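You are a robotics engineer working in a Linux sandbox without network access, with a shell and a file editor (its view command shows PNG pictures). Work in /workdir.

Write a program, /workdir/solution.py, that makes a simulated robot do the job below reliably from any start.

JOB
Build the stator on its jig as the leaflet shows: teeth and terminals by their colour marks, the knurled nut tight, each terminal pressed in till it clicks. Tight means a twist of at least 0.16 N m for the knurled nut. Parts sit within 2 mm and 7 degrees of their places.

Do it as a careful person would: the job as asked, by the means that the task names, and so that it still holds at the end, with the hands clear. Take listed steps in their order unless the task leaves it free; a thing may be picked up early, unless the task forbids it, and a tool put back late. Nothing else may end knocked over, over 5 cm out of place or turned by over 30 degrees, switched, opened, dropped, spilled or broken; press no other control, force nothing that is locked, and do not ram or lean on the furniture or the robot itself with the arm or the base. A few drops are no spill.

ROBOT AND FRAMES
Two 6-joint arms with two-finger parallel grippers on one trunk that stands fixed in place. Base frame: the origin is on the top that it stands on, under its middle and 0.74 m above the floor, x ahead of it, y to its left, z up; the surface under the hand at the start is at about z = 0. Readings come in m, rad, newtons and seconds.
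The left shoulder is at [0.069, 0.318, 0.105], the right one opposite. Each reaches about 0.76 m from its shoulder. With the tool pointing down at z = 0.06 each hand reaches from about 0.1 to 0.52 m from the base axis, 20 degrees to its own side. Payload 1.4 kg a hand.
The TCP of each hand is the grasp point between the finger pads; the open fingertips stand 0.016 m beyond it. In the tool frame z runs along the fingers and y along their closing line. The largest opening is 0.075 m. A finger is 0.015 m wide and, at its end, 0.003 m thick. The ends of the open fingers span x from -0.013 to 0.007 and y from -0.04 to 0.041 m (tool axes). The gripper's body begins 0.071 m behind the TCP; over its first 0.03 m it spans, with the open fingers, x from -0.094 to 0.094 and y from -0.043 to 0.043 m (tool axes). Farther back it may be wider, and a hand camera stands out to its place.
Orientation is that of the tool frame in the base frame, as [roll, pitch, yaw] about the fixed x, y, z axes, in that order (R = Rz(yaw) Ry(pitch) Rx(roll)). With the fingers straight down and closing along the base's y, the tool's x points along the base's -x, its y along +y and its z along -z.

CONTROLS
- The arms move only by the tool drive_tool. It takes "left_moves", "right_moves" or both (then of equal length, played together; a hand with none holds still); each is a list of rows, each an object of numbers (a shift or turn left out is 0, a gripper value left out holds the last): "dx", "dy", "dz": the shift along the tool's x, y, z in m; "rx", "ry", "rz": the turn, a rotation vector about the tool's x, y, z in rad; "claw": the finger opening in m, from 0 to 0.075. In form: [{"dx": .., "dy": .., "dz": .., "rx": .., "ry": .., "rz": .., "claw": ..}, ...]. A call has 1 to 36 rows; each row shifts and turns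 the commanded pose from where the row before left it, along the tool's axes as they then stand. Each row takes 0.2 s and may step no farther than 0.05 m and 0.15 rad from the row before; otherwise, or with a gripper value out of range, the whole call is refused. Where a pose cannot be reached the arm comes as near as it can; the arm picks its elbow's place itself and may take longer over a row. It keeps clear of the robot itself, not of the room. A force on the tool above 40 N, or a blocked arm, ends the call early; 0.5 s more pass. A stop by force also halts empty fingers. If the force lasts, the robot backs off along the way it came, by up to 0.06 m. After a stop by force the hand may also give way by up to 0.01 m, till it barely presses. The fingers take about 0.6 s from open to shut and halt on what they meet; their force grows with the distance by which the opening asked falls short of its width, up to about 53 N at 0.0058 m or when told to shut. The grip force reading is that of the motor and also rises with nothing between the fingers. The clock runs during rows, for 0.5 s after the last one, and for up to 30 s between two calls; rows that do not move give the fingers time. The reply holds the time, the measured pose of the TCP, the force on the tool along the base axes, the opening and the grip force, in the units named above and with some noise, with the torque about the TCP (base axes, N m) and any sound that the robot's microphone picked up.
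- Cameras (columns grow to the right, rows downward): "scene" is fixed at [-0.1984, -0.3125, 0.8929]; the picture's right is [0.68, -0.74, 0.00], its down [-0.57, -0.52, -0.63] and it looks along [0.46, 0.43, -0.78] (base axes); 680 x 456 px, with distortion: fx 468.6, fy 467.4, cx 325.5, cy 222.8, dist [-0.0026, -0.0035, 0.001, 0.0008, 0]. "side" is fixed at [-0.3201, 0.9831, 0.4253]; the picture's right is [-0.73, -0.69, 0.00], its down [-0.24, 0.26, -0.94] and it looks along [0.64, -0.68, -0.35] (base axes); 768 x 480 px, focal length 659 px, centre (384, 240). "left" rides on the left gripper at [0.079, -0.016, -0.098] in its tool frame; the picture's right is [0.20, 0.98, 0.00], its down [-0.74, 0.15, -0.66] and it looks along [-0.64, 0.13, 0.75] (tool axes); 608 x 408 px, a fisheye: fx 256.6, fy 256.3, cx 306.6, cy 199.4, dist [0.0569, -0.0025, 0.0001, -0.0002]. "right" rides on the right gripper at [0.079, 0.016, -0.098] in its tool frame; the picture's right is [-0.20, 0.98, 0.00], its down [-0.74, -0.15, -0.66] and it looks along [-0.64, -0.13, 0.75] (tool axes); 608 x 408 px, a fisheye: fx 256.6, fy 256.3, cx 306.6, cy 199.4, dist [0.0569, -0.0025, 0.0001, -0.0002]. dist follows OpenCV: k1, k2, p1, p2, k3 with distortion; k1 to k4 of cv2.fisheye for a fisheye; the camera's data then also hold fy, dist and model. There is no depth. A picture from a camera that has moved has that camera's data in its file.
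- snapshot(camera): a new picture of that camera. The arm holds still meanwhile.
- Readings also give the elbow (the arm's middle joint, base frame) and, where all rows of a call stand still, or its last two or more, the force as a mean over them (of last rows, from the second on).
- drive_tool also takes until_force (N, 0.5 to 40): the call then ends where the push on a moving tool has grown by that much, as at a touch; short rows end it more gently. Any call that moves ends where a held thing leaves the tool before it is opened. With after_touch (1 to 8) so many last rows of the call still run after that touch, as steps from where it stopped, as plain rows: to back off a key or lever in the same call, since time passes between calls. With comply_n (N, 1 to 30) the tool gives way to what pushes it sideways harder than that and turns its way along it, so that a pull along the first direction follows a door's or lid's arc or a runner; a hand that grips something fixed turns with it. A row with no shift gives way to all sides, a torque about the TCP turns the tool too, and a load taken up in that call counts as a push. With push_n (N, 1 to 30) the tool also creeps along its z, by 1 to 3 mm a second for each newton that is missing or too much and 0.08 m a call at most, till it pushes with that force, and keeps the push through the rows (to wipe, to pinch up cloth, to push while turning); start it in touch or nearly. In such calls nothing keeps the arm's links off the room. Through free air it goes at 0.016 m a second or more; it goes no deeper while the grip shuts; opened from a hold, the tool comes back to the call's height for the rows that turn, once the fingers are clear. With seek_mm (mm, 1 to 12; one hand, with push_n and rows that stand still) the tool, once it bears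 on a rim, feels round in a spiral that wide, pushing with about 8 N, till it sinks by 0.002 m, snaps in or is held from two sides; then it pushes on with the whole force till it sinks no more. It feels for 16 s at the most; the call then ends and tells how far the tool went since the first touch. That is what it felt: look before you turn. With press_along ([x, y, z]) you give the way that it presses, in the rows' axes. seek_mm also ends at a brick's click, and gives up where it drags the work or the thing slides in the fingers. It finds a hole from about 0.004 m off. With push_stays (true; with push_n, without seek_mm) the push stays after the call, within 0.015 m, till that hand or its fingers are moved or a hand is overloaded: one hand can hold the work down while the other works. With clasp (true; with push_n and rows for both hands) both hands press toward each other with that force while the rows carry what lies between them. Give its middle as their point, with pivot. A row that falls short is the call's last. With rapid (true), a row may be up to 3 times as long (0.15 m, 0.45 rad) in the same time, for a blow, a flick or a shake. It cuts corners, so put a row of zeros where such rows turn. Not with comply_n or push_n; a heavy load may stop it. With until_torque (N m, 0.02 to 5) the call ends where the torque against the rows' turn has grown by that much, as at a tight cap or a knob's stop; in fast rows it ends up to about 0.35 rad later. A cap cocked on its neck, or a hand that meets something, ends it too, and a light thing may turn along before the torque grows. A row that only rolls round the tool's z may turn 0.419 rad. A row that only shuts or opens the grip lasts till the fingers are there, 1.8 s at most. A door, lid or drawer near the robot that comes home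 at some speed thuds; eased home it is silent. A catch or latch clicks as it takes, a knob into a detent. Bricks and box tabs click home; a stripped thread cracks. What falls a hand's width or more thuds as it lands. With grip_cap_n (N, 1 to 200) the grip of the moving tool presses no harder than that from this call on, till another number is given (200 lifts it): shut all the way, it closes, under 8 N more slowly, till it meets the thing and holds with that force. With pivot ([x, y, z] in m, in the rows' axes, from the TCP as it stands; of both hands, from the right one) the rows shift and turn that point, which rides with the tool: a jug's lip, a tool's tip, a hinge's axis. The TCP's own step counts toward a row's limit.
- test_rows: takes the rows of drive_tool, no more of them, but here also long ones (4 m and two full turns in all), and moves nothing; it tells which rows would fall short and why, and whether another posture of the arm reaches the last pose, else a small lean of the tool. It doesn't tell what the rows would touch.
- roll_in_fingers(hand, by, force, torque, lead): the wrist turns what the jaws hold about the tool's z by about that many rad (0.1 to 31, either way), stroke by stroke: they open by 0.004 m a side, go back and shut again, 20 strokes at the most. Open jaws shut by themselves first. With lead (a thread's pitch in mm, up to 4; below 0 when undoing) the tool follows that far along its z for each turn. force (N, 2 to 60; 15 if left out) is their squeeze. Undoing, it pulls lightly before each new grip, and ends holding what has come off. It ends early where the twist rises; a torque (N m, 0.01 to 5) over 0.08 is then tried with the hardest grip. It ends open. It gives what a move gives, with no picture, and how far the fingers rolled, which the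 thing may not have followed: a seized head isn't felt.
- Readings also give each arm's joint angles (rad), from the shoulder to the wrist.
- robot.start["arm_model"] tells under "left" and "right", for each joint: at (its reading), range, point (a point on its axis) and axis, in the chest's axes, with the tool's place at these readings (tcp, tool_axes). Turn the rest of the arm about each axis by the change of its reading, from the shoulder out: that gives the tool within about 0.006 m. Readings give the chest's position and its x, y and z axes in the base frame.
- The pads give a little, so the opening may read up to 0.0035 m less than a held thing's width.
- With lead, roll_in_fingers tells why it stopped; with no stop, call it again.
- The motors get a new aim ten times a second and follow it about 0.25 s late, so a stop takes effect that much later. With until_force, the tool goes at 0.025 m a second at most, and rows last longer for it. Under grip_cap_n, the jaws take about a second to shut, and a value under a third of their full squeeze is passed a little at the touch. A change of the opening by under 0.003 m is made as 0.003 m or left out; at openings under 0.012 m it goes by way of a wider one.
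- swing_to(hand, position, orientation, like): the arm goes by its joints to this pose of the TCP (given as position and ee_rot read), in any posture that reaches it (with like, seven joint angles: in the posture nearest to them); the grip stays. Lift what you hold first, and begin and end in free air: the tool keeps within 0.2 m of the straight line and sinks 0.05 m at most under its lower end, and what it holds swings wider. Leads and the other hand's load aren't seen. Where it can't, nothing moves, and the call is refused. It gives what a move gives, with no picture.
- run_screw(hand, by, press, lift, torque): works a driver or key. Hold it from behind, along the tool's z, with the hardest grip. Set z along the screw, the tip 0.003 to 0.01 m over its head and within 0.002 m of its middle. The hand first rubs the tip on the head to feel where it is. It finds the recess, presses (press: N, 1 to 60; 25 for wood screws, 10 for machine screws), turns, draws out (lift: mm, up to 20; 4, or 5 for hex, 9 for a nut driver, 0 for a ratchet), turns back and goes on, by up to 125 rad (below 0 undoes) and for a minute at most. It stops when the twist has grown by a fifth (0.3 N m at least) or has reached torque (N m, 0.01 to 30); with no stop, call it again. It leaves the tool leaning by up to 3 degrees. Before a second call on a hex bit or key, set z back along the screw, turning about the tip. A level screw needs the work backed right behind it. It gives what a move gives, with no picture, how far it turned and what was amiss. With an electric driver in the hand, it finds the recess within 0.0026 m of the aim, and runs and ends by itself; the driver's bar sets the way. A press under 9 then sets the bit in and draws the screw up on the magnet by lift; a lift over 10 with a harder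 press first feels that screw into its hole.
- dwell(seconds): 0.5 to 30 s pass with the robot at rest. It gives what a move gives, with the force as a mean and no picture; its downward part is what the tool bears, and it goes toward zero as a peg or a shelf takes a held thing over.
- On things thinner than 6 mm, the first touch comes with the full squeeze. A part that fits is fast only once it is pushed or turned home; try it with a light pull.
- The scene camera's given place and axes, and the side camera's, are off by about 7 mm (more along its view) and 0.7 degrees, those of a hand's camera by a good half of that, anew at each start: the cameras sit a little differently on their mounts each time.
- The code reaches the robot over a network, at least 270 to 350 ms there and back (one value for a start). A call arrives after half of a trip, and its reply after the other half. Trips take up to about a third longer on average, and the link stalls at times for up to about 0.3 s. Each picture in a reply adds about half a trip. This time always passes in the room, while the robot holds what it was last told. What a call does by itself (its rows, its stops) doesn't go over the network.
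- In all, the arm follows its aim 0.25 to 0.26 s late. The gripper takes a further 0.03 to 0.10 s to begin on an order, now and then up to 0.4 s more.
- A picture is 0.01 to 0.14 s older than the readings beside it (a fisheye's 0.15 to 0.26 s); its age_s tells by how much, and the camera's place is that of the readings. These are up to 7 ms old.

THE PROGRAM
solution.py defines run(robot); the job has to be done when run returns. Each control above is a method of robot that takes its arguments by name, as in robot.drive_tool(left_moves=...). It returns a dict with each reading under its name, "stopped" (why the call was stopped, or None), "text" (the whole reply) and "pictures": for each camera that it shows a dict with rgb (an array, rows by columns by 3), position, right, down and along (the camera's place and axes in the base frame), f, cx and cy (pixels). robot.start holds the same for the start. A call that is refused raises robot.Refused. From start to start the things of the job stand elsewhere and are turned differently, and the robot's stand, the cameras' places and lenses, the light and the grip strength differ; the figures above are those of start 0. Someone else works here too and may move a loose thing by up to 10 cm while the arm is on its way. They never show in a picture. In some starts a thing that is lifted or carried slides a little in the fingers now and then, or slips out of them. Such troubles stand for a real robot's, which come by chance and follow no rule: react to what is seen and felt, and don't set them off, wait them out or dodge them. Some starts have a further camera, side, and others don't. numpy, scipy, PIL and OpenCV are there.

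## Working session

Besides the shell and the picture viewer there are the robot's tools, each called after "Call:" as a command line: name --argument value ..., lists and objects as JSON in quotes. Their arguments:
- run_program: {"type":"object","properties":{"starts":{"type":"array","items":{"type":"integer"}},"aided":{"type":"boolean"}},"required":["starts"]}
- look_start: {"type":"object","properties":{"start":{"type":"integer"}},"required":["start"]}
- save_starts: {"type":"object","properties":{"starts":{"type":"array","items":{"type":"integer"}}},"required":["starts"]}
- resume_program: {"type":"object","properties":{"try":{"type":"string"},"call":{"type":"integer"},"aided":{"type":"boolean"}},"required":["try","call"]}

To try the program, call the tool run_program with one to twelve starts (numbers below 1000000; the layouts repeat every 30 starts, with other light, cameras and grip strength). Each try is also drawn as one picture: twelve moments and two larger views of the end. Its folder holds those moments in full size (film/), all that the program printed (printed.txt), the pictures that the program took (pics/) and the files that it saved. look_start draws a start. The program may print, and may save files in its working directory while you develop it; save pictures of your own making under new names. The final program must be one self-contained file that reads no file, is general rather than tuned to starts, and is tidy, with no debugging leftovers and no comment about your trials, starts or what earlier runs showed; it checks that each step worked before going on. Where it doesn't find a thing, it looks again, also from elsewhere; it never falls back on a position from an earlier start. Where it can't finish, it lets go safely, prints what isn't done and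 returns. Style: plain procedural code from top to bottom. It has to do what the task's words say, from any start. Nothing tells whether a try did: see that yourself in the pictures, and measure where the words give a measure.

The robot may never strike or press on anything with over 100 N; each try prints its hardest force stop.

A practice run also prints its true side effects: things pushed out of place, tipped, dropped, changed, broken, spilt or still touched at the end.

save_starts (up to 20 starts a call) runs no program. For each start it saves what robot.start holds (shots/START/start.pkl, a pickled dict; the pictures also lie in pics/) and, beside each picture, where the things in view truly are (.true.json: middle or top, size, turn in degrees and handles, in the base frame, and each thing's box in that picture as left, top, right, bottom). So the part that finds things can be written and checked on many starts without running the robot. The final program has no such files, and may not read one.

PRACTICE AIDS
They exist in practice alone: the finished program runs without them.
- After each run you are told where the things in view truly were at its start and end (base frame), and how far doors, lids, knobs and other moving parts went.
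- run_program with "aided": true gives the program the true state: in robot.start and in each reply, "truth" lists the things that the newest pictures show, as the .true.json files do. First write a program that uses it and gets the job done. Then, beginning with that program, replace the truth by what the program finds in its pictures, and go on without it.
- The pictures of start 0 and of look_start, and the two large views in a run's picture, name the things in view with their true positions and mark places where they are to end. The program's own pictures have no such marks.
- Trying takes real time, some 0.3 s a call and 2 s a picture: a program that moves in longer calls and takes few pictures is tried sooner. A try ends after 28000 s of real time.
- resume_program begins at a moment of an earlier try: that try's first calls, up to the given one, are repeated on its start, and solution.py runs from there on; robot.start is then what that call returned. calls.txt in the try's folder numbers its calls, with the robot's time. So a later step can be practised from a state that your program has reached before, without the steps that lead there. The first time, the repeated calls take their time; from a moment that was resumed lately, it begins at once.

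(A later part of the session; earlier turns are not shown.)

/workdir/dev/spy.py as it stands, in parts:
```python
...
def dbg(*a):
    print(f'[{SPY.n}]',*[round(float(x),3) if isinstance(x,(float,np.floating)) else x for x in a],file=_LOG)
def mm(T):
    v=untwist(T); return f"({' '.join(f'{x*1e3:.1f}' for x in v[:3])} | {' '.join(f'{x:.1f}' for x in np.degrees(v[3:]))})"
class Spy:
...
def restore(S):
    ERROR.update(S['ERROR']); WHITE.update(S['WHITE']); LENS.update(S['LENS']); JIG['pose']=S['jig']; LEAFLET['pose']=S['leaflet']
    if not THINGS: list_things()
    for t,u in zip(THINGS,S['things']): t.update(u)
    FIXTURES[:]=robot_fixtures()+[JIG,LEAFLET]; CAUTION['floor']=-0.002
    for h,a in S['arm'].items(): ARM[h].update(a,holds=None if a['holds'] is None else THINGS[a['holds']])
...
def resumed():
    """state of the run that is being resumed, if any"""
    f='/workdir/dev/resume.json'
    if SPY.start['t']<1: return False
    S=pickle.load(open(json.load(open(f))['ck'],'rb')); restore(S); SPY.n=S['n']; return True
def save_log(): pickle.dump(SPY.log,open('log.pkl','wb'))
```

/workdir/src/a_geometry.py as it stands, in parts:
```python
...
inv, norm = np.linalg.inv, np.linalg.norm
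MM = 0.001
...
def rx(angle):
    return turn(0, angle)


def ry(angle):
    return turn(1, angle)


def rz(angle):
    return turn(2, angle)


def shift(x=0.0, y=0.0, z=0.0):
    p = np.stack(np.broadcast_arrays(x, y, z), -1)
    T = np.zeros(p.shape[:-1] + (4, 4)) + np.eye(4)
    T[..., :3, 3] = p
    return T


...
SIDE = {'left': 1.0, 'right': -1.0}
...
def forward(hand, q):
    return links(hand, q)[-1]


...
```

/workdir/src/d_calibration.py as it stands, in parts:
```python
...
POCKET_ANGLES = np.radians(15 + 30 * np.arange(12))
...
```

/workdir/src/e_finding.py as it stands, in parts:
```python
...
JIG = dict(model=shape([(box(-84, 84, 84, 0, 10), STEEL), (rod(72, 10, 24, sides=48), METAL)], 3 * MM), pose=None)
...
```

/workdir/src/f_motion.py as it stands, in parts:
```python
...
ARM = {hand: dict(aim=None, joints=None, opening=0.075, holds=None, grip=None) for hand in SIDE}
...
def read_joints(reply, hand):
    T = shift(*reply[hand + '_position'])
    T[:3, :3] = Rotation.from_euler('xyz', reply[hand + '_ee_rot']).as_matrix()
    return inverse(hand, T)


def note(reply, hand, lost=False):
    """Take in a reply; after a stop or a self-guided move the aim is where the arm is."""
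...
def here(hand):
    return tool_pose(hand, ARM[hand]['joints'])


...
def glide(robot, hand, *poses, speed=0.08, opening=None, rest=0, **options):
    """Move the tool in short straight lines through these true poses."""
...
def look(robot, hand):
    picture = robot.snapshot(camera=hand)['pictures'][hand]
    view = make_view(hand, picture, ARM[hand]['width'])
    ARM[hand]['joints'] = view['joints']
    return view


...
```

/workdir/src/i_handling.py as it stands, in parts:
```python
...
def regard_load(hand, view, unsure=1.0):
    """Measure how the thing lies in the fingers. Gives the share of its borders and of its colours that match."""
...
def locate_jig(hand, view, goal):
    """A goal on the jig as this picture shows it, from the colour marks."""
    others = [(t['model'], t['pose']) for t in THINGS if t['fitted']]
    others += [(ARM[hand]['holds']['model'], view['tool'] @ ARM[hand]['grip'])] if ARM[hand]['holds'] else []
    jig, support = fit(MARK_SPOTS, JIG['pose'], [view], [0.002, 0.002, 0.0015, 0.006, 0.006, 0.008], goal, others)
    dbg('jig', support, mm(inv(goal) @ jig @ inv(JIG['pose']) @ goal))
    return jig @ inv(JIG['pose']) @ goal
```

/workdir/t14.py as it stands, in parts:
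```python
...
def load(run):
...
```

```bash
cd /workdir; cat src/f_motion.py src/h_planning.py
```

```text
# ---------------------------------------------------------------- keeping clear

THINGS = []       # the parts of the job
FIXTURES = []     # what else stands on the table
ARM = {hand: dict(aim=None, joints=None, opening=0.075, holds=None, grip=None) for hand in SIDE}
FINGER = shape(fingers(0.0, [TIP])[:1], 4 * MM), shape(fingers(0.0, [ROOT])[:1], 9 * MM)
FINGER_BALLS = np.concatenate([np.c_[points, np.full(len(points), radius)] for part, radius in zip(FINGER, (0, 2 * MM))
                               for points in (part['edges'][:, 0], part['skin'], part['corners'][0])])
PALM_BALLS = np.r_[grid([-0.078, -0.045, -0.012], [-0.028, 0, 0.028], [-0.076], [0.023]),
                   [[-0.044, 0, -0.12, 0.036], [0.035, 0, -0.125, 0.02], [0.083, 0.012, -0.103, 0.026], [0.083, -0.012, -0.103, 0.026]]]


def body(solids, pose):
    return dict(model=shape(solids, 10 * MM), pose=pose)


def hand_balls(opening, rough=False):
    finger = FINGER_BALLS[::6] + [0, 0, 0, 3 * MM] if rough else FINGER_BALLS
    finger = finger + [0, opening / 2, 0, 0]
    return np.r_[finger, finger * [1, -1, 1, 1], PALM_BALLS]


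def true_links(hand, q):
    return [foot_error(hand, ERROR[hand]) @ frame for frame in links(hand, q + ERROR[hand][:6])]


def link_balls(frames):
    """Balls along the upper arm (the first five), the forearm and the wrist."""
    shoulder, elbow, pitch, wrist, _ = frames
    points = [apply(shoulder, grid([0], [0], np.linspace(0, 0.264, 5))), apply(elbow, grid(np.linspace(0.06, 0.2, 3), [0], [0.05])),
              apply(pitch, grid([0], [0], [0, -0.04])), apply(wrist, np.zeros((1, 3)))]
    return np.concatenate(points, -2), np.r_[[0.04] * 8, 0.048, 0.048, 0.045]


def gap_to(bodies, points, radii=0.0, enough=0.03):
    """For each set of balls (sets x balls x 3), its least distance from the bodies."""
    radii = np.broadcast_to(radii, points.shape[:2])
    gap = np.full(points.shape[:2], enough)
    low, high = (points - radii[..., None]).min((0, 1)) - enough, (points + radii[..., None]).max((0, 1)) + enough
    for other in bodies:
        corners = apply(other['pose'], np.concatenate(other['model']['corners']))
        if (corners.min(0) > high).any() or (corners.max(0) < low).any():
            continue
        near = np.maximum(corners.min(0) - points, points - corners.max(0)).max(-1) < np.minimum(gap + radii, radii + enough)
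        planes = other['model']['planes']
        depth = apply(inv(other['pose']), points[near]) @ planes[..., :3].reshape(-1, 3).T + planes[..., 3].ravel()
        gap[near] = np.minimum(gap[near], depth.reshape(-1, *planes.shape[:2]).max(2).min(1) - radii[near])
    return gap.min(1)


def surroundings(*without):
    held = [arm['holds'] for arm in ARM.values()]
    return FIXTURES + [t for t in THINGS if t['pose'] is not None and not any(t is other for other in (*held, *without))]


def clearance(hand, q, opening, bodies, load=None, rough=False, floor=0.0):
    """For each posture, how near the arm, the hand and its load come to the bodies, the table and the arm itself."""
    frames, balls = true_links(hand, q), hand_balls(opening, rough)
    arm, arm_radii = link_balls(frames)
    if load is not None:
        balls = np.r_[np.c_[load, np.zeros(len(load))], balls]
    points, radii = np.concatenate([apply(frames[-1], balls[:, :3]), arm[:, 5:]], 1), np.r_[balls[:, 3], arm_radii[5:]]
    palm = slice(-len(PALM_BALLS) - 6, -6)
    own = norm(points[:, palm, None] - arm[:, None, :5], axis=-1) - radii[palm, None] - arm_radii[:5]
    return np.min([gap_to(bodies, points, radii), (points[..., 2] - radii).min(1) - floor, own.min((1, 2))], axis=0)


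def other_hand(hand):
    return 'left' if hand == 'right' else 'right'


def gap_between_arms(hand, q):
    sets = []
    for name, joints in ((hand, q), (other_hand(hand), ARM[other_hand(hand)]['aim'][None])):
        frames = true_links(name, joints)
        arm, radii = link_balls(frames)
        tool = apply(frames[-1], np.array([[-0.04, 0, -0.07], [0.08, 0, -0.1], [0, 0, 0.01]]))
        sets.append((np.concatenate([arm, tool], 1), np.r_[radii, 0.08, 0.03, 0.06]))
    (mine, my_radii), (theirs, their_radii) = sets
    return (norm(mine[:, :, None] - theirs[0], axis=-1) - my_radii[:, None] - their_radii).min((1, 2))


def load_points(hand):
    thing = ARM[hand]['holds']
    return None if thing is None else apply(ARM[hand]['grip'], thing['model']['outer'])


# ---------------------------------------------------------------- moving

ROW_KEYS = ('dx', 'dy', 'dz', 'rx', 'ry', 'rz')
CAUTION = dict(floor=0.11)    # until the table has been surveyed, everything stays above this height


def read_joints(reply, hand):
    T = shift(*reply[hand + '_position'])
    T[:3, :3] = Rotation.from_euler('xyz', reply[hand + '_ee_rot']).as_matrix()
    return inverse(hand, T)


def note(reply, hand, lost=False):
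    """Take in a reply; after a stop or a self-guided move the aim is where the arm is."""
    arm = ARM[hand]
    arm.update(joints=read_joints(reply, hand), width=reply[hand + '_grip_width'], reply=reply)
    if lost or reply.get('stopped') or 'out of reach' in reply.get('text', ''):
        arm['aim'] = arm['joints']
    return reply


def here(hand):
    return tool_pose(hand, ARM[hand]['joints'])


def drive(robot, hand, postures, opening=None, rest=0, **options):
    """Drive through these postures, one a row."""
    poses = forward(hand, np.r_[[ARM[hand]['aim']], postures])
    rows = [dict(zip(ROW_KEYS, map(float, step))) for step in untwist(inv(poses[:-1]) @ poses[1:]).round(7)] + [dict(dx=0.0)] * rest
    if opening is not None:
        rows[0]['claw'] = ARM[hand]['opening'] = float(opening)
    ARM[hand]['aim'] = postures[-1]
    for first in range(0, len(rows), 36):
        reply = note(robot.drive_tool(**{hand + '_moves': rows[first:first + 36]}, **options), hand)
        if reply['stopped']:
            break
    return reply


def timed(hand, path, speed):
    """Postures along a fine path, a row's time apart, setting off and arriving gently."""
    poses = forward(hand, path)
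    steps = untwist(inv(poses[:-1]) @ poses[1:])
    rows = np.maximum(norm(steps[:, :3], axis=1) / (0.2 * speed), norm(steps[:, 3:], axis=1) / min(0.14, 1.2 * speed))
    rows = np.r_[0, np.cumsum(rows + 1e-9)]
    count = int(np.ceil(rows[-1] + 1.2))
    pace = np.minimum(np.minimum(np.arange(count) + 1, count - np.arange(count) - 0.3) / 2, 1)
    while pace.sum() < rows[-1]:
        pace = np.insert(pace, len(pace) // 2, 1)
    return np.stack([np.interp(np.cumsum(pace) / pace.sum() * rows[-1], rows, q) for q in path.T], 1)


def through(corners, step=0.05):
    """A fine path through these postures, straight in the joints."""
    legs = [np.linspace(a, b, 2 + int(np.abs((b - a) * [1, 1, 1, 0.7, 0.7, 0.4]).max() / step))[1:] for a, b in zip(corners, corners[1:])]
    return np.concatenate([corners[:1]] + legs)


def perches(hand, q):
    """A posture and ever higher ones above it, drawn in and leaning out as far as need be."""
    T, found = forward(hand, q), [q]
    outward = rz(-SIDE[hand] * q[0])
    radius = (inv(foot(hand) @ outward) @ T)[0, 3]
    for rise, pull in ((0.025, 0.0), (0.05, 0.1), (0.08, 0.3), (0.11, 0.6), (0.15, 1.0)):
        place = shift(*T[:3, 3]) @ outward @ shift((0.27 - radius) * pull, 0, rise)
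        options = inverse(hand, place @ ry(-np.arange(0, 1.2, 0.06)) @ inv(shift(*T[:3, 3]) @ outward) @ T)
        found += list(options[slack(options) > 0.03][:1])
    return found


def route(hand, goal, opening):
    """The shortest way to a posture that keeps clear of everything, else the widest one; and by how much it fails to."""
    start, bodies, load = ARM[hand]['aim'], surroundings(), load_points(hand)
    ups, downs = perches(hand, start), perches(hand, goal)
    ends = clearance(hand, np.array([start, goal]), opening, bodies, load, True, CAUTION['floor'])
    best = (-np.inf, None)
    for i, j in sorted(grid(range(len(ups)), range(len(downs))).tolist(), key=lambda pair: sum(pair) + 0.3 * max(pair)):
        path = through(np.array([start, ups[i], downs[j], goal]))
        places = forward(hand, path)[:, :3, 3]
        wanted = np.minimum(0.02, (ends + 0.15 * norm(places[:, None] - places[[0, -1]], axis=2)).min(1) - 2 * MM)
        gaps = np.minimum(clearance(hand, path, opening, bodies, load, True, CAUTION['floor']), gap_between_arms(hand, path))
        if (gaps - wanted).min() > best[0]:
            best = ((gaps - wanted).min(), path)
        if best[0] >= 0:
            break
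    return best[1], best[0]


def travel(robot, hand, goal, opening=None, speed=0.22):
    """Go to a posture through free air."""
    for _ in range(3):
        path, _ = route(hand, goal, max(ARM[hand]['opening'], opening or 0))
        reply = drive(robot, hand, timed(hand, path, speed), opening, rest=1)
        if norm((forward(hand, ARM[hand]['joints']) - forward(hand, goal))[:3, 3]) < 0.008 and not reply['stopped']:
            return True
        note(reply, hand, lost=True)
    return False


def glide(robot, hand, *poses, speed=0.08, opening=None, rest=0, **options):
    """Move the tool in short straight lines through these true poses."""
    corners = np.array([ARM[hand]['aim']] + [joints_for(hand, T) for T in poses])
    path = [corners[:1]]
    for a, b in zip(forward(hand, corners), forward(hand, corners[1:])):
        step = untwist(inv(a) @ b)
        path.append(inverse(hand, np.array([a @ twist(step * share) for share in np.linspace(0.1, 1, 10)])))
    path = np.concatenate(path)
    path = np.clip(path[np.isfinite(path).all(1)], LOW + 0.002, HIGH - 0.002)
    return drive(robot, hand, timed(hand, path, speed) if len(path) > 1 else path, opening, rest, **options)


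def look(robot, hand):
    picture = robot.snapshot(camera=hand)['pictures'][hand]
    view = make_view(hand, picture, ARM[hand]['width'])
    ARM[hand]['joints'] = view['joints']
    return view


def posture(hand, heading, radius, height, lean):
    """The tool at a heading (outward is positive) and distance from the arm's foot, leaning out."""
    return inverse(hand, foot(hand) @ rz(heading * SIDE[hand]) @ shift(radius, 0, height) @ ry(-lean) @ DOWN)


def park(robot, hand):
    goal = posture(hand, 0.9, 0.24, 0.2, 0.3)
    if np.abs(goal - ARM[hand]['aim']).max() > 0.05:
        travel(robot, hand, goal)


# ---------------------------------------------------------------- grips, and which hand takes a thing where

HOVER = 0.025
ELBOW_ROOM = 0.012    # how much wider than a thing the fingers open to take it
TOOTH_FACES = [(0, 0, 0.0127, 0.01, 0.0255), (np.pi, 0, 0.0087, 0.012, 0.0146),    # turn, offset, top, depth and width of a hold on each side
               (np.pi / 2, 0.002, 0.0127, 0.017, 0.0214), (-np.pi / 2, 0.002, 0.0127, 0.017, 0.0214)]
PAD = np.array([(x, 0, 15.7 - up) for up in range(30) for x in np.arange(6.7, -4.2 - 0.92 * up, -0.9)]) * MM


def pinch(places, degrees, depth, width, cost=0.0, best=15, final=True):
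    """Grips that reach depth down from the top of each place and close along its y, tilted about that line."""
    tilts = np.radians(degrees)
    turned = DOWN @ ry(-tilts)
    pads = apply(turned, PAD)
    lowest = pads[..., 2].min(1)
    aside = np.average(pads[..., 0], 1, pads[..., 2] < lowest[:, None] + depth)
    tools = compose(places, shift(-aside, 0, -depth - lowest) @ turned)
    costs = np.resize(cost + 0.4 * (tilts - np.radians(best)) ** 2, len(tools))
    return [dict(tool=tool, width=width, cost=c, final=final) for tool, c in zip(tools, costs)]


def list_grips(kind):
    """The ways to hold a kind of thing; only the final ones will do to build it in."""
    tilts, both = np.arange(-20, 55, 10), rz(around(2))
    if kind == 'tooth':
        head = shift(z=0.0605)
        return (pinch(head @ rz(np.pi / 2) @ both, np.arange(-5, 40, 10), 0.0095, 0.0129)
                + pinch(head @ rz(np.pi / 2) @ both, [-50, -40, -30, -20, 45, 55, 65], 0.0105, 0.0129, final=False)
                + pinch(head @ both, np.arange(-55, 70, 10), 0.0105, 0.0143, 0.1, final=False)
                + [grip for up, x, top, depth, width in TOOTH_FACES
                   for grip in pinch(shift(x, 0, 0.036) @ rz(up) @ ry(np.pi / 2) @ shift(z=top) @ both, np.arange(-50, 55, 10), depth, width, 0.15, final=False)])
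    if kind == 'sleeve':
        return (pinch(both @ shift(0.074, 0, 0.03), tilts, 0.02, 0.014) + pinch(both @ shift(0.074, 0, 0.03) @ rz(np.pi), tilts, 0.02, 0.014)
                + pinch(compose(rz(around(12)) @ shift(0, 0.0558, 0.03), both), tilts, 0.02, 0.0063, 0.1, final=False))
    if kind == 'mandrel':
        return pinch(shift(z=0.0645) @ rz(around(12)), tilts, 0.011, 0.0228)
    if kind == 'board':
        return pinch(shift(z=0.0153) @ rz(around(24)), tilts, 0.0105, 0.0362)
    if kind == 'nut':
        return pinch(shift(z=0.0204) @ rz(around(12)), [0], 0.013, 0.0292, best=0) + pinch(shift(z=0.0204) @ rz(around(12)), tilts, 0.013, 0.0292, final=False)
    belly = shift(-0.006, 0, 0.0175) @ ry(-np.pi / 2)
    return (pinch(belly @ rz(np.pi), np.arange(40, 62, 5), 0.0105, 0.012, best=50) + pinch(belly, np.arange(-40, -28, 5), 0.0105, 0.012, best=-40)
            + pinch(belly @ both, np.arange(-10, 35, 10), 0.0105, 0.012, final=False))


def usable_grips(thing):
    """The grips at which the hand touches the thing with its pads alone, as arrays."""
    model = thing['model']
    if 'grips' not in model:
        grips = [g for g in list_grips(thing['kind']) for balls in [hand_balls(g['width'] + 3 * MM)]
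                 if gap_to([dict(model=model, pose=inv(g['tool']))], balls[None, :, :3], balls[:, 3])[0] > 0]
        model['grips'] = {key: np.array([g[key] for g in grips]) for key in grips[0]}
    return model['grips']


def ease(q):
    """How far a posture is from the joints' limits and from the stretched arm."""
    return np.minimum(slack(q), np.nan_to_num(q[..., 2] - 0.42, nan=-1.0))


def free_spots(thing, count=45):
    """Poses, spread over the table, in which a thing could be set down for a while."""
    cells = grid(np.arange(0.13, 0.47, 0.015), np.arange(-0.52, 0.6, 0.015), [0.005])
    radius = norm(thing['model']['hull'][:, :2], axis=1).max() + (0.04 if thing['kind'] in ('tooth', 'terminal') else 0.015)
    room = gap_to(surroundings(thing), cells[:, None], enough=radius + 0.02) - radius
    cells, room = cells[room > min(0, room.max() - 0.01)], room[room > min(0, room.max() - 0.01)]
    chosen = [room.argmax()]
    while len(chosen) < min(count, len(cells)):
        chosen.append((norm(cells[:, None] - cells[chosen], axis=2).min(1) + room).argmax())
    rests = [lying(0, 0.006, anchor=0.017) if thing['kind'] == 'terminal' else np.eye(4)]
    if thing['kind'] == 'tooth' and not is_upright(thing['pose']):
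        rests.append(max((lying(*side) for side in TOOTH_SIDES), key=lambda rest: rest[2, :3] @ thing['pose'][2, :3]))
    return compose(shift(*cells[chosen, :2].T), compose(rz(around(12)), np.array(rests)))


def reach_costs(hand, ways, grips):
    """The cost of each grip at each place (poses on the way there, the place itself last), and the postures."""
    q = joints_for(hand, ways[:, :, None] @ grips['tool'])
    room = ease(q).min(1)
    return np.where(room > 0.03, grips['cost'] / 2 + 0.4 * np.clip(1 - room / 0.2, 0, 1) ** 2, np.inf), q


def crowding(hand, q, widths, bodies, least):
    """The cost of coming near to other things with the hand in these postures (steps x grips x joints)."""
    gaps = np.zeros(len(widths))
    for width in set(widths):
        these = widths == width
        gaps[these] = clearance(hand, q[:, these].reshape(-1, 6), width, bodies, floor=-0.01).reshape(len(q), -1).min(0)
    return np.where(gaps > least, 0.6 * np.clip(1 - (gaps - least) / 0.008, 0, 1) ** 2, np.inf)


def plan(things, goals, lead_in, hands=tuple(SIDE)):
    """The first carry on the cheapest way to bring one of these like things to one of the goals, by way of the table if need be."""
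    grips, hover = usable_grips(things[0]), shift(z=np.array([HOVER, HOVER / 2, 0]))
    for stops in (np.zeros((0, 4, 4)), None):
        stops = free_spots(min(things, key=lambda t: t['pose'][2, 2])) if stops is None else stops
        rests = np.r_[[t['pose'] for t in things], stops]
        ways = np.r_[hover @ rests[:, None], [[goal @ lead_in, hover[0] @ goal, goal] for goal in goals]]
        places, ends = ways[:, -1, :3, 3], np.arange(len(ways)) >= len(rests)
        costs, postures = map(np.array, zip(*[reach_costs(hand, ways, grips) for hand in SIDE]))
        costs[:, ends] += np.where(grips['final'], 0, np.inf) + np.array([0 if hand in hands else np.inf for hand in SIDE])[:, None, None]
        costs += np.array([0.5 * norm(places - foot(hand)[:3, 3], axis=1) for hand in SIDE])[..., None]
        for i, thing in enumerate(things):
            costs[:, i] += 0.7 * thing['failures']
            for h, g in thing['shunned']:
                costs[h, i, g] += 1.5
        checked = set()
        while (steps := cheapest_chain(costs, ends, len(things))):
            thing, fresh = things[steps[0][1]], {(h, node) for h, a, b, _ in steps for node in (a, b)} - checked
            if not fresh:
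                h, _, node, g = steps[0]
                if len(steps) == 1 and steps_cost(costs, steps) > 2.2 and not len(stops):
                    break
                return dict(thing=thing, hand=list(SIDE)[h], grip=(h, g), tool=grips['tool'][g], width=grips['width'][g],
                            target=ways[node, -1], goal=node - len(rests) if ends[node] else None)
            for h, node in fresh:
                usable = np.isfinite(costs[h, node])
                costs[h, node, usable] += crowding(list(SIDE)[h], postures[h, node][:, usable], grips['width'][usable] + ELBOW_ROOM * (not ends[node]),
                                                   surroundings(thing), -0.5 * MM if ends[node] else 1.5 * MM)
            checked |= fresh
    return None


def steps_cost(costs, steps):
    return sum(costs[h, a, g] + costs[h, b, g] for h, a, b, g in steps)


def cheapest_chain(costs, ends, starts):
    """Carries (hand, from, to, grip) from one of the first places to an end; costs are by hand, place and grip."""
    to_go = np.where(ends, 0.0, np.inf)
    for _ in range(4):
        onward = (costs + to_go[:, None])[:, starts:]
        total = 1 + costs + onward.min(1, keepdims=True)
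        to_go = np.where(ends, 0.0, total.min((0, 2)))
    node, steps = to_go[:starts].argmin(), []
    while np.isfinite(to_go[node]) and not ends[node] and len(steps) < 5:
        h, g = np.unravel_index(total[:, node].argmin(), total[:, node].shape)
        steps.append((h, node, starts + onward[h, :, g].argmin(), g))
        node = steps[-1][2]
    return steps
```

```bash
cd /workdir; cat src/i_handling.py dev/spy.py dev/e7.py dev/e8.py t30.py build.sh dev/lib.py
```

```text
# ---------------------------------------------------------------- taking and putting down

def home_in(robot, hand, pose, within=0.8 * MM, tries=2, speed=0.05):
    """Move to a pose, and make up for where the soft arm has come to rest."""
    aim = pose
    for _ in range(1 + tries):
        reply = glide(robot, hand, aim, speed=speed, rest=1)
        miss = pose @ inv(here(hand))
        dbg('   home', mm(inv(pose) @ here(hand)))
        if reply['stopped'] or not within < norm((pose - here(hand))[:3, 3]) < 0.008:
            break
        aim = miss @ aim
    return reply


def set_opening(robot, hand, opening, **options):
    return drive(robot, hand, ARM[hand]['aim'][None], opening, rest=1, **options)


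def inspect(robot, hand, thing):
    """Look at a resting thing from close by and bring its pose up to date. False if it isn't there."""
    view, before = look(robot, hand), thing['pose']
    support, share = settle(thing, [view], 0.005)
    dbg('inspect', thing['name'], support, share, mm(inv(before) @ thing['pose']))
    if support < 0.25 or share < 0.55:
        thing['pose'] = before
        return False
    return True


def regard_load(hand, view, unsure=1.0):
    """Measure how the thing lies in the fingers. Gives the share of its borders and of its colours that match."""
    arm = ARM[hand]
    model, spread = arm['holds']['model'], unsure * np.array([0.0015, 0.0006, 0.0015, 0.012, 0.05, 0.015])
    pose, support = fit(model, view['tool'] @ arm['grip'], [view], spread, view['tool'] @ shift(z=0.011))
    dbg('load', support, mm(inv(view['tool'] @ arm['grip']) @ pose))
    arm['grip'] = inv(view['tool']) @ pose
    return support, agreement(model, pose[None], [view])[0][0]


def pick(robot, step):
    """Take a thing as planned. False if it lies otherwise than was thought, or isn't held."""
    hand, thing, arm = step['hand'], step['thing'], ARM[step['hand']]
    park(robot, other_hand(hand))
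    planned = thing['pose']
    travel(robot, hand, joints_for(hand, shift(z=HOVER) @ planned @ step['tool']), step['width'] + ELBOW_ROOM)
    if not inspect(robot, hand, thing):
        return False
    grasp = thing['pose'] @ step['tool']
    glide(robot, hand, shift(z=0.6 * HOVER) @ grasp, speed=0.05)
    home_in(robot, hand, grasp)
    inspect(robot, hand, thing)
    arm.update(holds=thing, grip=inv(here(hand)) @ thing['pose'])
    dbg('grip off', mm(arm['grip'] @ step['tool']))
    reply = set_opening(robot, hand, 0.0)
    dbg('shut', reply[hand + '_grip_width'], reply[hand + '_grip_force'], reply[hand + '_ft_force'])
    slip = untwist(arm['grip'] @ step['tool'])
    arm['grip'] = twist(slip * [1, 0, 1, 0, 1, 0]) @ inv(step['tool'])
    glide(robot, hand, shift(z=HOVER) @ grasp, speed=0.06, rest=1)
    dbg('lifted', regard_load(hand, look(robot, hand)), arm['width'], arm['reply'][hand + '_ft_force'])
    return True


def let_go(robot, hand, widen=0.008):
    """Open the fingers and rise from the thing."""
    arm = ARM[hand]
    arm['holds']['pose'] = here(hand) @ arm['grip']
    set_opening(robot, hand, arm['width'] + 0.002 + widen)
    arm['holds'] = None
    glide(robot, hand, shift(z=HOVER) @ here(hand), speed=0.06, rest=1)


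def locate_jig(hand, view, goal):
    """A goal on the jig as this picture shows it, from the colour marks."""
    others = [(t['model'], t['pose']) for t in THINGS if t['fitted']]
    others += [(ARM[hand]['holds']['model'], view['tool'] @ ARM[hand]['grip'])] if ARM[hand]['holds'] else []
    jig, support = fit(MARK_SPOTS, JIG['pose'], [view], [0.002, 0.002, 0.0015, 0.006, 0.006, 0.008], goal, others)
    dbg('jig', support, mm(inv(goal) @ jig @ inv(JIG['pose']) @ goal))
    return jig @ inv(JIG['pose']) @ goal
import pickle, time, os, json
np.set_printoptions(precision=4, suppress=True, linewidth=200)
_LOG=open('debug.txt','w',buffering=1)
def dbg(*a):
    print(f'[{SPY.n}]',*[round(float(x),3) if isinstance(x,(float,np.floating)) else x for x in a],file=_LOG)
def mm(T):
    v=untwist(T); return f"({' '.join(f'{x*1e3:.1f}' for x in v[:3])} | {' '.join(f'{x:.1f}' for x in np.degrees(v[3:]))})"
class Spy:
    def __init__(s,robot):
        global SPY; SPY=s
        s.r=robot; s.start=robot.start; s.Refused=robot.Refused; s.n=0; s.log=[]; s.last=robot.start; s.loud=False; s.truth=None
    def __getattr__(s,name):
        def call(**k):
            r=getattr(s.r,name)(**k); s.n+=1
            if name=='snapshot':
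                h=k['camera']; s.log.append(dict(h=h,pic=r['pictures'][h],truth=r.get('truth'),r=s.last,name='',n=s.n,state=state())); s.truth=r.get('truth')
            else:
                if 't' in r: s.last=r
                extra={a:b for a,b in r.items() if not a.startswith(('left_','right_','chest')) and 'joints allow' not in a and a not in ('t','text','pictures','truth') and b is not None}
                if extra or s.loud:
                    h=k.get('hand') or ('left' if 'left_moves' in k else 'right')
                    dbg('  call',name,h,{a:b for a,b in k.items() if 'moves' not in a},'t',r.get('t'),'F',r.get(h+'_ft_force'),'w',r.get(h+'_grip_width'),extra)
            return r
        return call
def state():
    return dict(n=SPY.n,ERROR={h:e.copy() for h,e in ERROR.items()},WHITE=dict(WHITE),LENS=dict(LENS),jig=JIG['pose'],
        things=[{k:v for k,v in t.items() if k!='model'} for t in THINGS],leaflet=LEAFLET['pose'],
        arm={h:dict(a,reply=None,holds=None if a['holds'] is None else [t is a['holds'] for t in THINGS].index(True)) for h,a in ARM.items()})
def restore(S):
    ERROR.update(S['ERROR']); WHITE.update(S['WHITE']); LENS.update(S['LENS']); JIG['pose']=S['jig']; LEAFLET['pose']=S['leaflet']
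    if not THINGS: list_things()
    for t,u in zip(THINGS,S['things']): t.update(u)
    FIXTURES[:]=robot_fixtures()+[JIG,LEAFLET]; CAUTION['floor']=-0.002
    for h,a in S['arm'].items(): ARM[h].update(a,holds=None if a['holds'] is None else THINGS[a['holds']])
def checkpoint(name):
    pickle.dump(state(),open(f'ck_{SPY.n}.pkl','wb')); dbg('== checkpoint',name,'t',SPY.last.get('t'))
def resumed():
    """state of the run that is being resumed, if any"""
    f='/workdir/dev/resume.json'
    if SPY.start['t']<1: return False
    S=pickle.load(open(json.load(open(f))['ck'],'rb')); restore(S); SPY.n=S['n']; return True
def save_log(): pickle.dump(SPY.log,open('log.pkl','wb'))
def put_down(robot,hand,target):
    arm=ARM[hand]
    travel(robot,hand,joints_for(hand,shift(z=HOVER)@target@inv(arm['grip'])))
    regard_load(hand,look(robot,hand))
    r=glide(robot,hand,shift(z=-0.002)@target@inv(arm['grip']),speed=0.03,rest=1)
    dbg('down',mm(inv(target)@here(hand)@arm['grip']),r[hand+'_ft_force'])
    t=arm['holds']; let_go(robot,hand); t['pose']=target; inspect(robot,hand,t)
def insert(robot,hand,goal):
    arm=ARM[hand]; F=hand+'_ft_force'
    travel(robot,hand,joints_for(hand,goal@shift(0.025,0,0.025)@inv(arm['grip'])))
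    v=look(robot,hand); regard_load(hand,v); g=locate_jig(hand,v,goal)
    r=glide(robot,hand,g@shift(0.022,0,0.013)@inv(arm['grip']),g@shift(0,0,0.012)@inv(arm['grip']),speed=0.04,rest=1)
    v=look(robot,hand); regard_load(hand,v,0.3); g=locate_jig(hand,v,goal)
    dbg('above',mm(inv(g)@here(hand)@arm['grip']),r[F])
    r=home_in(robot,hand,g@shift(0,0,0.0105)@inv(arm['grip']),within=0.4*MM)
    v=look(robot,hand); regard_load(hand,v,0.3); g=locate_jig(hand,v,goal)
    dbg('above2',mm(inv(g)@here(hand)@arm['grip']),r[F])
    checkpoint('above')
    aim=tool_pose(hand,arm['aim'])
    r=glide(robot,hand,shift(z=-0.014)@aim,speed=0.02,rest=1)
    off=inv(g)@here(hand)@arm['grip']; dbg('down',mm(off),r[F])
    if off[2,3]>0.003:
        robot.loud=True
        d=(here(hand)[:3,:3].T@[0,0,-1]).tolist()
        r=note(robot.drive_tool(**{hand+'_moves':[dict(dx=0.)]*2},push_n=10,seek_mm=3,press_along=d),hand,lost=True)
        robot.loud=False
        dbg('seek',mm(inv(g)@here(hand)@arm['grip']),r[F])
    v=look(robot,hand); regard_load(hand,v,1); g=locate_jig(hand,v,goal)
    dbg('seen',mm(inv(g)@here(hand)@arm['grip']))
    t=arm['holds']; let_go(robot,hand); t['fitted']=True
    v=look(robot,hand); g=locate_jig(hand,v,goal)
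    P,s=fit(t['model'],t['pose'],[v],[.002,.002,.002,.03,.03,.03],others=neighbours(t)); dbg('END',s,mm(inv(g)@P)); t['pose']=goal
def run(robot):
    robot=Spy(robot)
    try:
        if not resumed():
            survey(robot); checkpoint('survey')
        for c in range(3):
            goals=[JIG['pose']@rz(a)@shift(0.039,0,0.0154) for a,m in zip(POCKET_ANGLES,MARK_COLOURS) if m==c]
            for k in range(7):
                things=[t for t in THINGS if t['kind']=='tooth' and t['colour']==c and not t['fitted'] and t['pose'] is not None]
                if not things: break
                step=plan(things,goals,shift(0.025,0,0.025))
                if not step: break
                dbg('PLAN',step['hand'],step['thing']['name'],middle(step['thing']).round(3),step['grip'],step['goal'])
                if not pick(robot,step): return
                if step['goal'] is None: put_down(robot,step['hand'],step['target'])
                else: insert(robot,step['hand'],goals.pop(step['goal']))
            if c==1: return
    finally: save_log()
def run(robot):
    robot=Spy(robot); resumed(); h='left'; arm=ARM[h]; D=[]
    def rec(tag,r): D.append((tag,r['t'],arm['aim'].copy(),arm['joints'].copy(),r[h+'_ft_force'],r[h+'_moment']))
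    def still(tag): rec(tag,drive(robot,h,arm['aim'][None]))
    T0=shift(z=0.025)@tool_pose(h,arm['aim'])
    rec('up',glide(robot,h,T0,speed=0.05))
    for i in range(6): still('still')
    for i in range(3): rec('dwell',note(robot.dwell(seconds=2.0),h))
    rng=np.random.default_rng(0)
    for ax in range(3):
        e=np.eye(3)[ax]
        for s in [1,2,3,4,5,4,3,2,1,0]:
            rec(f'step{ax}',drive(robot,h,joints_for(h,shift(*e*s*MM)@T0)[None]))
    for i in range(36):
        d=rng.normal(size=3)*[0.002,0.006,0.012][i%3]; d[2]=abs(d[2])
        rec('move',glide(robot,h,shift(*d)@T0,speed=[0.01,0.05][i%2])); still('s1'); 
        if i%4==0: still('s2')
    pickle.dump(D,open('servo.pkl','wb'))
exec(open('dev/lib.py').read())
D=pickle.load(open(sys.argv[1]+'/servo.pkl','rb')); h='left'
f=lambda v,k=1:' '.join(f'{x:6.{k}f}' for x in v)
for i,(tag,t,a,q,F,M) in enumerate(D[:int(sys.argv[2])]):
    da=a-D[i-1][2]
    print(f'{tag:6}{t:6.1f} da',f(da[[0,1,2,3,4]]*1e3,0),' err',f((q-a)*1e3),' xyz',f((forward(h,q)-forward(h,a))[:3,3]*1e3))
#!/bin/bash
cd /workdir; cat src/[a-y]_*.py "$@" > solution.py; python3 -m py_compile solution.py && wc -l solution.py
import glob as _g
for _f in sorted(_g.glob('/workdir/src/[a-z]_*.py'))+['/workdir/dev/parts.py','/workdir/dev/tools.py']: exec(compile(open(_f).read(),_f,'exec'))
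```

```bash
cd /workdir; export OMP_NUM_THREADS=1 OPENBLAS_NUM_THREADS=1; python3 t30.py runs/011_start0 75; cat > t31.py <<'E'
exec(open('dev/lib.py').read())
D=pickle.load(open('runs/011_start0/servo.pkl','rb')); h='left'
def jac(h,q):
    T=forward(h,q); J=[]
    for i in range(6):
        U=forward(h,q+1e-6*np.eye(6)[i])
        J.append(np.r_[(U-T)[:3,3],Rotation.from_matrix(U[:3,:3]@T[:3,:3].T).as_rotvec()]/1e-6)
    return np.array(J).T
tau=np.array([jac(h,q).T@np.r_[F,M] for _,t,a,q,F,M in D]); e=np.array([q-a for _,t,a,q,F,M in D])
print(D[0][3]); print(jac(h,D[0][3]).round(3))
for i in range(6):
    p=np.polyfit(e[:,i],tau[:,i],1); print(i,p,np.std(tau[:,i]-np.polyval(p,e[:,i])),np.std(tau[:,i]),np.corrcoef(e[:,i],tau[:,i])[0,1])
E
python3 t31.py
```

```text
up     162.7 da    -53     37     -3    -42    -10  err    0.7    6.0    9.4   -0.1   -0.0    3.5  xyz   -2.1    0.6   -3.9
still  163.8 da      0      0      0      0      0  err    0.6    6.8    8.7    0.2   -1.2    0.6  xyz   -2.1    0.5   -3.9
still  164.8 da      0      0      0      0      0  err    0.6    6.9    8.6    0.5   -0.8    2.5  xyz   -2.1    0.5   -3.9
still  165.8 da      0      0      0      0      0  err    0.6    6.9    8.6    0.5   -0.8    2.5  xyz   -2.1    0.5   -3.9
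still  166.9 da      0      0      0      0      0  err    0.4    7.2    7.9    0.8   -0.9    2.4  xyz   -2.0    0.5   -3.8
still  168.0 da      0      0      0      0      0  err    0.4    7.2    7.9    0.8   -0.9    2.4  xyz   -2.0    0.5   -3.8
still  169.0 da      0      0      0      0      0  err    0.4    7.2    7.9    0.8   -0.9    2.4  xyz   -2.0    0.5   -3.8
dwell  171.9 da      0      0      0      0      0  err    0.8    7.3    7.3    1.3   -0.8    2.7  xyz   -2.0    0.4   -3.7
dwell  174.8 da      0      0      0      0      0  err    0.6    7.7    6.6    1.6   -0.8    2.6  xyz   -1.9    0.4   -3.6
dwell  177.6 da      0      0      0      0      0  err    0.6    7.7    6.3    2.0   -0.8    2.6  xyz   -1.9    0.4   -3.5
step0  178.7 da     -1      3     -3     -0     -0  err    0.9    4.0    8.2    1.0   -1.0    2.5  xyz   -2.2    0.4   -3.1
step0  179.7 da     -1      3     -3     -0     -0  err    1.9    0.8   11.2    1.7   -0.5    5.4  xyz   -3.1    0.6   -3.1
step0  180.8 da     -1      3     -3     -0     -0  err    2.6   -2.3   11.8    2.1    0.2    5.8  xyz   -3.4    0.6   -2.5
step0  181.8 da     -1      3     -3     -0     -0  err    2.4   -0.5    7.8    2.8    1.4    5.3  xyz   -2.5    0.5   -1.9
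step0  182.9 da     -1      3     -3     -0     -0  err    2.8   -2.2   10.1    3.8    0.2    6.0  xyz   -3.4    0.5   -2.1
step0  183.9 da      1     -3      3      0      0  err    1.4    1.2    6.9    3.3   -0.0    4.6  xyz   -2.4    0.5   -2.1
step0  185.0 da      1     -3      3      0      0  err    0.4    4.5    3.8    3.0   -0.2    3.7  xyz   -1.5    0.4   -2.1
step0  186.0 da      1     -3      3      0      0  err   -0.1    6.7    2.5    1.9   -0.3    3.1  xyz   -0.9    0.3   -2.3
step0  187.1 da      1     -3      3      0      0  err   -1.5   10.1   -0.7    1.5   -0.6    1.7  xyz    0.1    0.2   -2.3
step0  188.2 da      1     -3      3      0      0  err   -2.2    8.3    3.4    1.2   -1.4    0.4  xyz   -0.8    0.7   -2.9
step1  189.2 da     -3     -2      2     -0     -1  err   -0.7    9.4    0.4    3.4   -1.1    1.9  xyz   -0.7    0.2   -2.4
step1  190.3 da     -3     -2      2     -0     -1  err    1.5   10.9   -0.7    3.5   -0.5    5.0  xyz   -0.6   -0.4   -2.5
step1  191.3 da     -3     -2      2     -0     -1  err    3.3   10.4   -0.6    4.5    0.1    3.9  xyz   -1.0   -0.6   -2.4
step1  192.4 da     -3     -2      2     -0     -1  err    1.3   10.5    1.6    4.3   -0.5    3.2  xyz   -1.4    0.0   -3.0
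step1  193.4 da     -3     -2      2     -0     -1  err    0.7   10.1    0.0    5.0    1.0    4.5  xyz   -1.0    0.2   -2.5
step1  194.5 da      3      2     -2      0      1  err    0.5    8.3    4.4    4.2    1.7    3.5  xyz   -1.8    0.8   -3.2
step1  195.6 da      3      2     -2      0      1  err   -4.7    5.5    7.1    2.2   -0.8   -1.8  xyz   -1.6    2.0   -3.2
step1  196.6 da      3      2     -2      0      1  err   -6.1    4.8    7.4    2.9   -2.1   -5.1  xyz   -1.8    2.4   -3.1
step1  197.7 da      3      2     -2      0      1  err   -6.1    3.9    7.5    3.6   -2.1   -5.1  xyz   -2.0    2.4   -2.9
step1  198.8 da      3      2     -2      0      1  err   -5.4    1.6    8.9    1.6   -2.3   -4.8  xyz   -2.0    2.2   -2.7
step2  199.8 da     -0     -0     -4      4     -0  err   -5.2    2.2   10.4   -1.1   -3.0   -4.7  xyz   -1.8    1.9   -3.2
step2  200.9 da     -0     -0     -4      4     -0  err   -3.1    2.6    8.3    2.2   -1.1   -2.4  xyz   -2.1    1.7   -2.8
step2  201.9 da     -0     -0     -4      4     -0  err   -2.3    2.4   12.1    0.3   -2.3   -1.4  xyz   -2.7    1.5   -3.7
step2  203.0 da     -0     -0     -4      4     -0  err   -2.8    2.5   12.5   -3.1   -2.6   -2.3  xyz   -2.0    1.3   -3.8
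step2  204.0 da     -0     -0     -4      4     -0  err   -2.9    3.6    7.1    1.3   -2.5   -1.5  xyz   -1.7    1.2   -2.7
step2  205.1 da      0      0      4     -4      0  err   -1.1    1.8    4.8    4.1   -0.9    0.1  xyz   -1.9    1.0   -1.7
step2  206.1 da      0      0      4     -4      0  err   -2.9    1.4    1.7    6.0   -2.7   -1.8  xyz   -1.6    1.1   -0.8
step2  207.2 da      0      0      4     -4      0  err   -0.8    0.4    1.0    8.0   -2.3    0.3  xyz   -2.1    0.7   -0.4
step2  208.2 da      0      0      4     -4      0  err   -1.8    2.8   -2.1   11.4   -2.3   -0.4  xyz   -2.0    1.0   -0.2
step2  209.3 da      0      0      4     -4      0  err   -1.8    2.7   -4.0   13.4   -2.3   -0.4  xyz   -2.0    1.0    0.3
move   210.6 da      1      1     -6      5      0  err   -2.3    1.6    3.7    6.7   -2.4   -0.9  xyz   -2.2    1.3   -1.4
s1     211.6 da      0      0      0      0      0  err   -2.3    1.6    3.7    6.7   -2.4   -0.9  xyz   -2.2    1.3   -1.4
s2     212.7 da      0      0      0      0      0  err   -2.3    1.6    3.7    6.7   -2.4   -0.9  xyz   -2.2    1.3   -1.4
move   213.9 da      9      6    -10      5      2  err   -5.9   -1.4   11.4    1.3   -3.1   -4.5  xyz   -2.5    2.5   -2.6
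s1     215.0 da      0      0      0      0      0  err   -5.9   -1.5   11.4    1.2   -3.3   -5.5  xyz   -2.5    2.5   -2.6
move   218.5 da    -68     29    -51     12    -13  err    1.3    1.9    6.9    2.9    2.5    4.5  xyz   -2.1    0.7   -2.4
s1     219.6 da      0      0      0      0      0  err    1.6    2.1    6.4    3.4    2.5    4.8  xyz   -2.1    0.6   -2.3
move   221.2 da     67    -43     73    -19     13  err   -3.8    7.3   -0.5   10.4   -6.9   -4.4  xyz   -2.2    1.0   -1.7
s1     222.3 da      0      0      0      0      0  err   -3.8    7.3   -0.5   10.4   -6.9   -4.4  xyz   -2.2    1.0   -1.7
move   225.0 da     18    -39      6     36      3  err   -2.6    7.7    0.5    2.4  -11.0   -4.2  xyz   -1.1   -0.7   -1.9
s1     226.0 da      0      0      0      0      0  err   -3.1    7.9    0.8    1.9  -11.1   -4.7  xyz   -1.0   -0.6   -2.0
s2     227.1 da      0      0      0      0      0  err   -3.1    7.9    0.8    1.9  -11.1   -4.7  xyz   -1.0   -0.6   -2.0
move   228.6 da      9     27    -10    -15      2  err   -2.5   -4.3   10.5    9.0  -10.0   -3.4  xyz   -4.9    1.4   -1.8
s1     229.6 da      0      0      0      0      0  err   -2.5   -4.3   10.5    9.0  -10.0   -3.4  xyz   -4.9    1.4   -1.8
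move   232.1 da    -43     18     -2    -23     -8  err    4.2   -2.8    6.3   12.6   -2.3    6.0  xyz   -4.8    0.3   -1.1
s1     233.2 da      0      0      0      0      0  err    4.5   -2.6    5.8   13.0   -2.2    6.4  xyz   -4.8    0.2   -1.0
move   234.6 da      9     35    -41      7      2  err   -2.2   -3.4   10.2    6.6   -3.8   -1.5  xyz   -3.9    1.8   -1.9
s1     235.7 da      0      0      0      0      0  err   -2.2   -3.4   10.2    6.6   -3.8   -1.5  xyz   -3.9    1.8   -1.9
move   237.8 da    -20      1    -27     23     -4  err    2.9    0.1    7.3    3.1    1.6    5.9  xyz   -2.5    0.3   -2.0
s1     238.8 da      0      0      0      0      0  err    2.0   -1.1    8.5    1.7   -0.1    4.8  xyz   -2.5    0.3   -2.0
s2     239.8 da      0      0      0      0      0  err    1.9   -0.8    8.2    1.6   -0.1    4.7  xyz   -2.4    0.3   -2.0
move   241.3 da     25    -40     71    -27      5  err   -1.5    6.2   -0.1   11.3   -3.7   -2.2  xyz   -2.5    1.0   -1.6
s1     242.3 da      0      0      0      0      0  err   -0.7    6.2   -0.1   11.4   -3.6   -1.4  xyz   -2.6    0.8   -1.6
move   244.0 da      8    -14     11      4      1  err   -4.0    7.4   -0.1    5.3   -6.0   -5.3  xyz   -1.1    0.7   -1.8
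s1     245.1 da      0      0      0      0      0  err   -4.0    7.4   -0.1    5.3   -6.0   -5.3  xyz   -1.1    0.7   -1.8
move   246.6 da    -31     36    -47      5     -6  err    3.9   -2.9    7.5    4.6    0.3    6.7  xyz   -3.1   -0.0   -1.3
s1     247.7 da      0      0      0      0      0  err    4.3   -2.8    7.4    4.7    0.3    7.1  xyz   -3.1   -0.1   -1.3
move   249.7 da     21    -22     31     -6      4  err   -4.3    7.1   -1.9    9.1   -4.4   -5.4  xyz   -1.4    1.2   -1.3
s1     250.8 da      0      0      0      0      0  err   -4.3    7.1   -1.9    9.1   -4.4   -5.4  xyz   -1.4    1.2   -1.3
s2     251.8 da      0      0      0      0      0  err   -4.3    7.1   -1.6    8.7   -4.4   -5.4  xyz   -1.4    1.2   -1.4
move   253.3 da      9     47    -75     29      2  err   -2.4   -4.0    9.5    2.0   -4.4   -2.6  xyz   -2.6    1.2   -1.5
s1     254.4 da      0      0      0      0      0  err   -2.1   -3.9    9.3    2.0   -4.4   -2.2  xyz   -2.6    1.1   -1.5
move   257.4 da    -64     -2     26    -35    -12  err    4.4    2.6    1.1    9.7    6.4    5.8  xyz   -2.4    0.6   -1.1
s1     258.5 da      0      0      0      0      0  err    4.4    2.6    1.5    9.3    6.4    5.8  xyz   -2.4    0.6   -1.2
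move   260.2 da     44    -48     42     13      8  err   -4.9    5.8    0.9   -0.4   -1.7   -7.1  xyz    0.3    1.2   -1.7
[ 0.4221 -0.0581  1.9026  1.1238  1.7135  0.6979]
[[-0.113  0.009 -0.231 -0.223  0.07   0.012]
 [-0.24  -0.004  0.104  0.1    0.153 -0.042]
 [ 0.    -0.245 -0.261 -0.009 -0.004  0.   ]
 [ 0.     0.41   0.41   0.41   0.899 -0.214]
 [-0.     0.912  0.912  0.912 -0.404 -0.06 ]
 [-1.     0.     0.     0.     0.172  0.975]]
0 [18.2396 -0.0194] 0.15993502921976321 0.170629761727167 0.34846444816152006
1 [-15.7227   0.369 ] 0.19472544827819604 0.21003802754033882 -0.3748235779691364
2 [84.2567 -0.0312] 0.38929046420458374 0.5545633743839904 0.7122000941734536
3 [-9.5446  0.0756] 0.35177011283146403 0.354183259244292 -0.11653377487810761
4 [-8.653  -0.0072] 0.1072679573262227 0.11245292851190959 -0.30014981111701383
5 [ 7.326  -0.0141] 0.05488448559626361 0.06379476558311495 0.509739194457587
```

```bash
cd /workdir; python3 - <<'E'
s=open('dev/spy.py').read()
a=s.index('def resumed():'); b=s.index('def save_log')
s=s[:a]+'''def resumed():
    """state of the run that is being resumed, if any: the checkpoint whose arm postures match"""
    import glob
    if SPY.start.get('t',9)<1: return False
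    r=SPY.r.dwell(seconds=0.5); best=(9,None,None)
    for f in sorted(glob.glob('/workdir/runs/*/ck_*.pkl')):
        S=pickle.load(open(f,'rb'))
        d=sum(np.abs(read_joints(r,h)-S['arm'][h]['joints']).sum() for h in SIDE)+0.01*abs(S.get('t',r['t']-5)-r['t'])
        if d<best[0]: best=(d,f,S)
    S=best[2]; restore(S); SPY.n=S['n']+1; SPY.last=r; dbg('resumed',best[:2])
    for h in SIDE: note(r,h)
    return True
'''+s[b:]
s=s.replace("return dict(n=SPY.n,","return dict(n=SPY.n,t=SPY.last.get('t'),")
open('dev/spy.py','w').write(s)
E
cat > dev/e9.py <<'E'
def run(robot):
    robot=Spy(robot); resumed(); h=[h for h in SIDE if ARM[h]['holds']][0]; arm=ARM[h]; F=h+'_ft_force'
    goals=[JIG['pose']@rz(a)@shift(0.039,0,0.0154) for a in POCKET_ANGLES]
    goal=min(goals,key=lambda g:norm((g-here(h)@arm['grip'])[:3,3]))
    rng=np.random.default_rng(0); RIM=0.0086
    def foot_at(): return inv(g)@here(h)@arm['grip']
    def go(P,speed): return glide(robot,h,g@P@inv(arm['grip']),speed=speed,rest=1)
    g=goal
    for k in range(14):
        go(shift(0.0,0,0.016),0.04); go(shift(0.012,0,0.02),0.04)
        tilt=np.radians(3.5); lean=ry(tilt)@rx(-tilt)
        bias=shift(*rng.uniform(-1,1,2)*MM*(k>1))
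        P=shift(-1.2*MM,-1.2*MM,RIM+0.008)@lean
        go(P,0.03)
        if k%3==0:
            v=look(robot,h); regard_load(h,v,0.5); g=locate_jig(h,v,goal)
        trim=np.zeros(3)
        for z in (0.008,0.005,0.0025):
            P=bias@shift(-1.2*MM,-1.2*MM,RIM+z)@lean
            go(shift(*trim)@P,0.02); miss=(P-foot_at())[:3,3]; trim+=miss
            dbg('  step',z,(miss*1e3).round(1))
        A=shift(*trim)@bias@shift(-1.2*MM,-1.2*MM,RIM-0.003)@lean
        r=go(A,0.02); dbg('touch',k,mm(bias),mm(foot_at()),r[F])
        for s in (0.003,0.006):
            r=go(shift(s,s)@A,0.01); dbg('  slide',mm(foot_at()),r[F])
            if foot_at()[2,3]<RIM-0.0022: break
        r=go(shift(s,s,-0.003)@A,0.01); dbg('  push',mm(foot_at()),r[F])
        if foot_at()[2,3]<RIM-0.0035:
            r=go(shift(*trim)@shift(z=-0.003),0.02); dbg('  SEAT',mm(foot_at()),r[F])
            if k%3==0:
                v=look(robot,h); regard_load(h,v,0.5); g=locate_jig(h,v,goal); dbg('  seen',mm(foot_at()))
    save_log()
E
./build.sh dev/spy.py dev/e9.py
```

```text
1435 solution.py
```

Call:
resume_program --try "010_start0" --call 83

```text
start 0: the program ran to its end; ended at 415 s after 152 calls; force stops 0; side effects: st tooth is still touched; picture: runs/012_start0/film.png
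truly, at the start (base frame, m): red wound tooth middle [0.349, 0.102, 0.031], turned -34.0 degrees; red wound tooth middle [0.156, 0.506, 0.031], turned -48.0 degrees; yellow wound tooth middle [0.073, 0.072, 0.031], turned -67.0 degrees; yellow wound tooth middle [0.341, 0.345, 0.031], turned 34.0 degrees; blue wound tooth middle [0.482, 0.086, 0.031], turned 68.0 degrees; blue wound tooth middle [0.455, 0.284, 0.031], turned 31.0 degrees; red wound tooth middle [0.454, 0.381, 0.031], turned 131.0 degrees; red wound tooth middle [0.522, -0.056, 0.031], turned -151.0 degrees; yellow wound tooth middle [0.169, 0.434, 0.031], turned -169.0 degrees; yellow wound tooth middle [0.328, 0.014, 0.031], turned 7.0 degrees; blue wound tooth middle [0.461, 0.336, 0.031], turned -91.0 degrees; blue wound tooth middle [0.411, 0.129, 0.031], turned -113.0 degrees; stator sleeve middle [0.381, 0.62, 0.015], turned 32.0 degrees; centring mandrel middle [0.448, 0.461, 0.041], turned -89.0 degrees; connection board middle [0.417, -0.02, 0.008], turned -85.0 degrees; knurled nut middle [0.341, -0.177, 0.01], turned -69.0 degrees
truly, at the end (base frame, m): red wound tooth middle [0.349, 0.102, 0.031], turned -34.0 degrees; red wound tooth middle [0.306, 0.182, 0.055], turned -75.0 degrees; yellow wound tooth middle [0.073, 0.072, 0.031], turned -67.0 degrees; yellow wound tooth middle [0.341, 0.345, 0.031], turned 34.0 degrees; blue wound tooth middle [0.482, 0.086, 0.031], turned 68.0 degrees; blue wound tooth middle [0.455, 0.284, 0.031], turned 31.0 degrees; red wound tooth middle [0.454, 0.381, 0.031], turned 131.0 degrees; red wound tooth middle [0.522, -0.056, 0.031], turned -151.0 degrees; yellow wound tooth middle [0.169, 0.434, 0.031], turned -169.0 degrees; yellow wound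 tooth middle [0.328, 0.014, 0.031], turned 7.0 degrees; blue wound tooth middle [0.461, 0.336, 0.031], turned -91.0 degrees; blue wound tooth middle [0.411, 0.129, 0.031], turned -113.0 degrees; stator sleeve middle [0.381, 0.62, 0.015], turned 32.0 degrees; centring mandrel middle [0.448, 0.461, 0.041], turned -89.0 degrees; connection board middle [0.417, -0.02, 0.008], turned -85.0 degrees; knurled nut middle [0.341, -0.177, 0.01], turned -69.0 degrees
```

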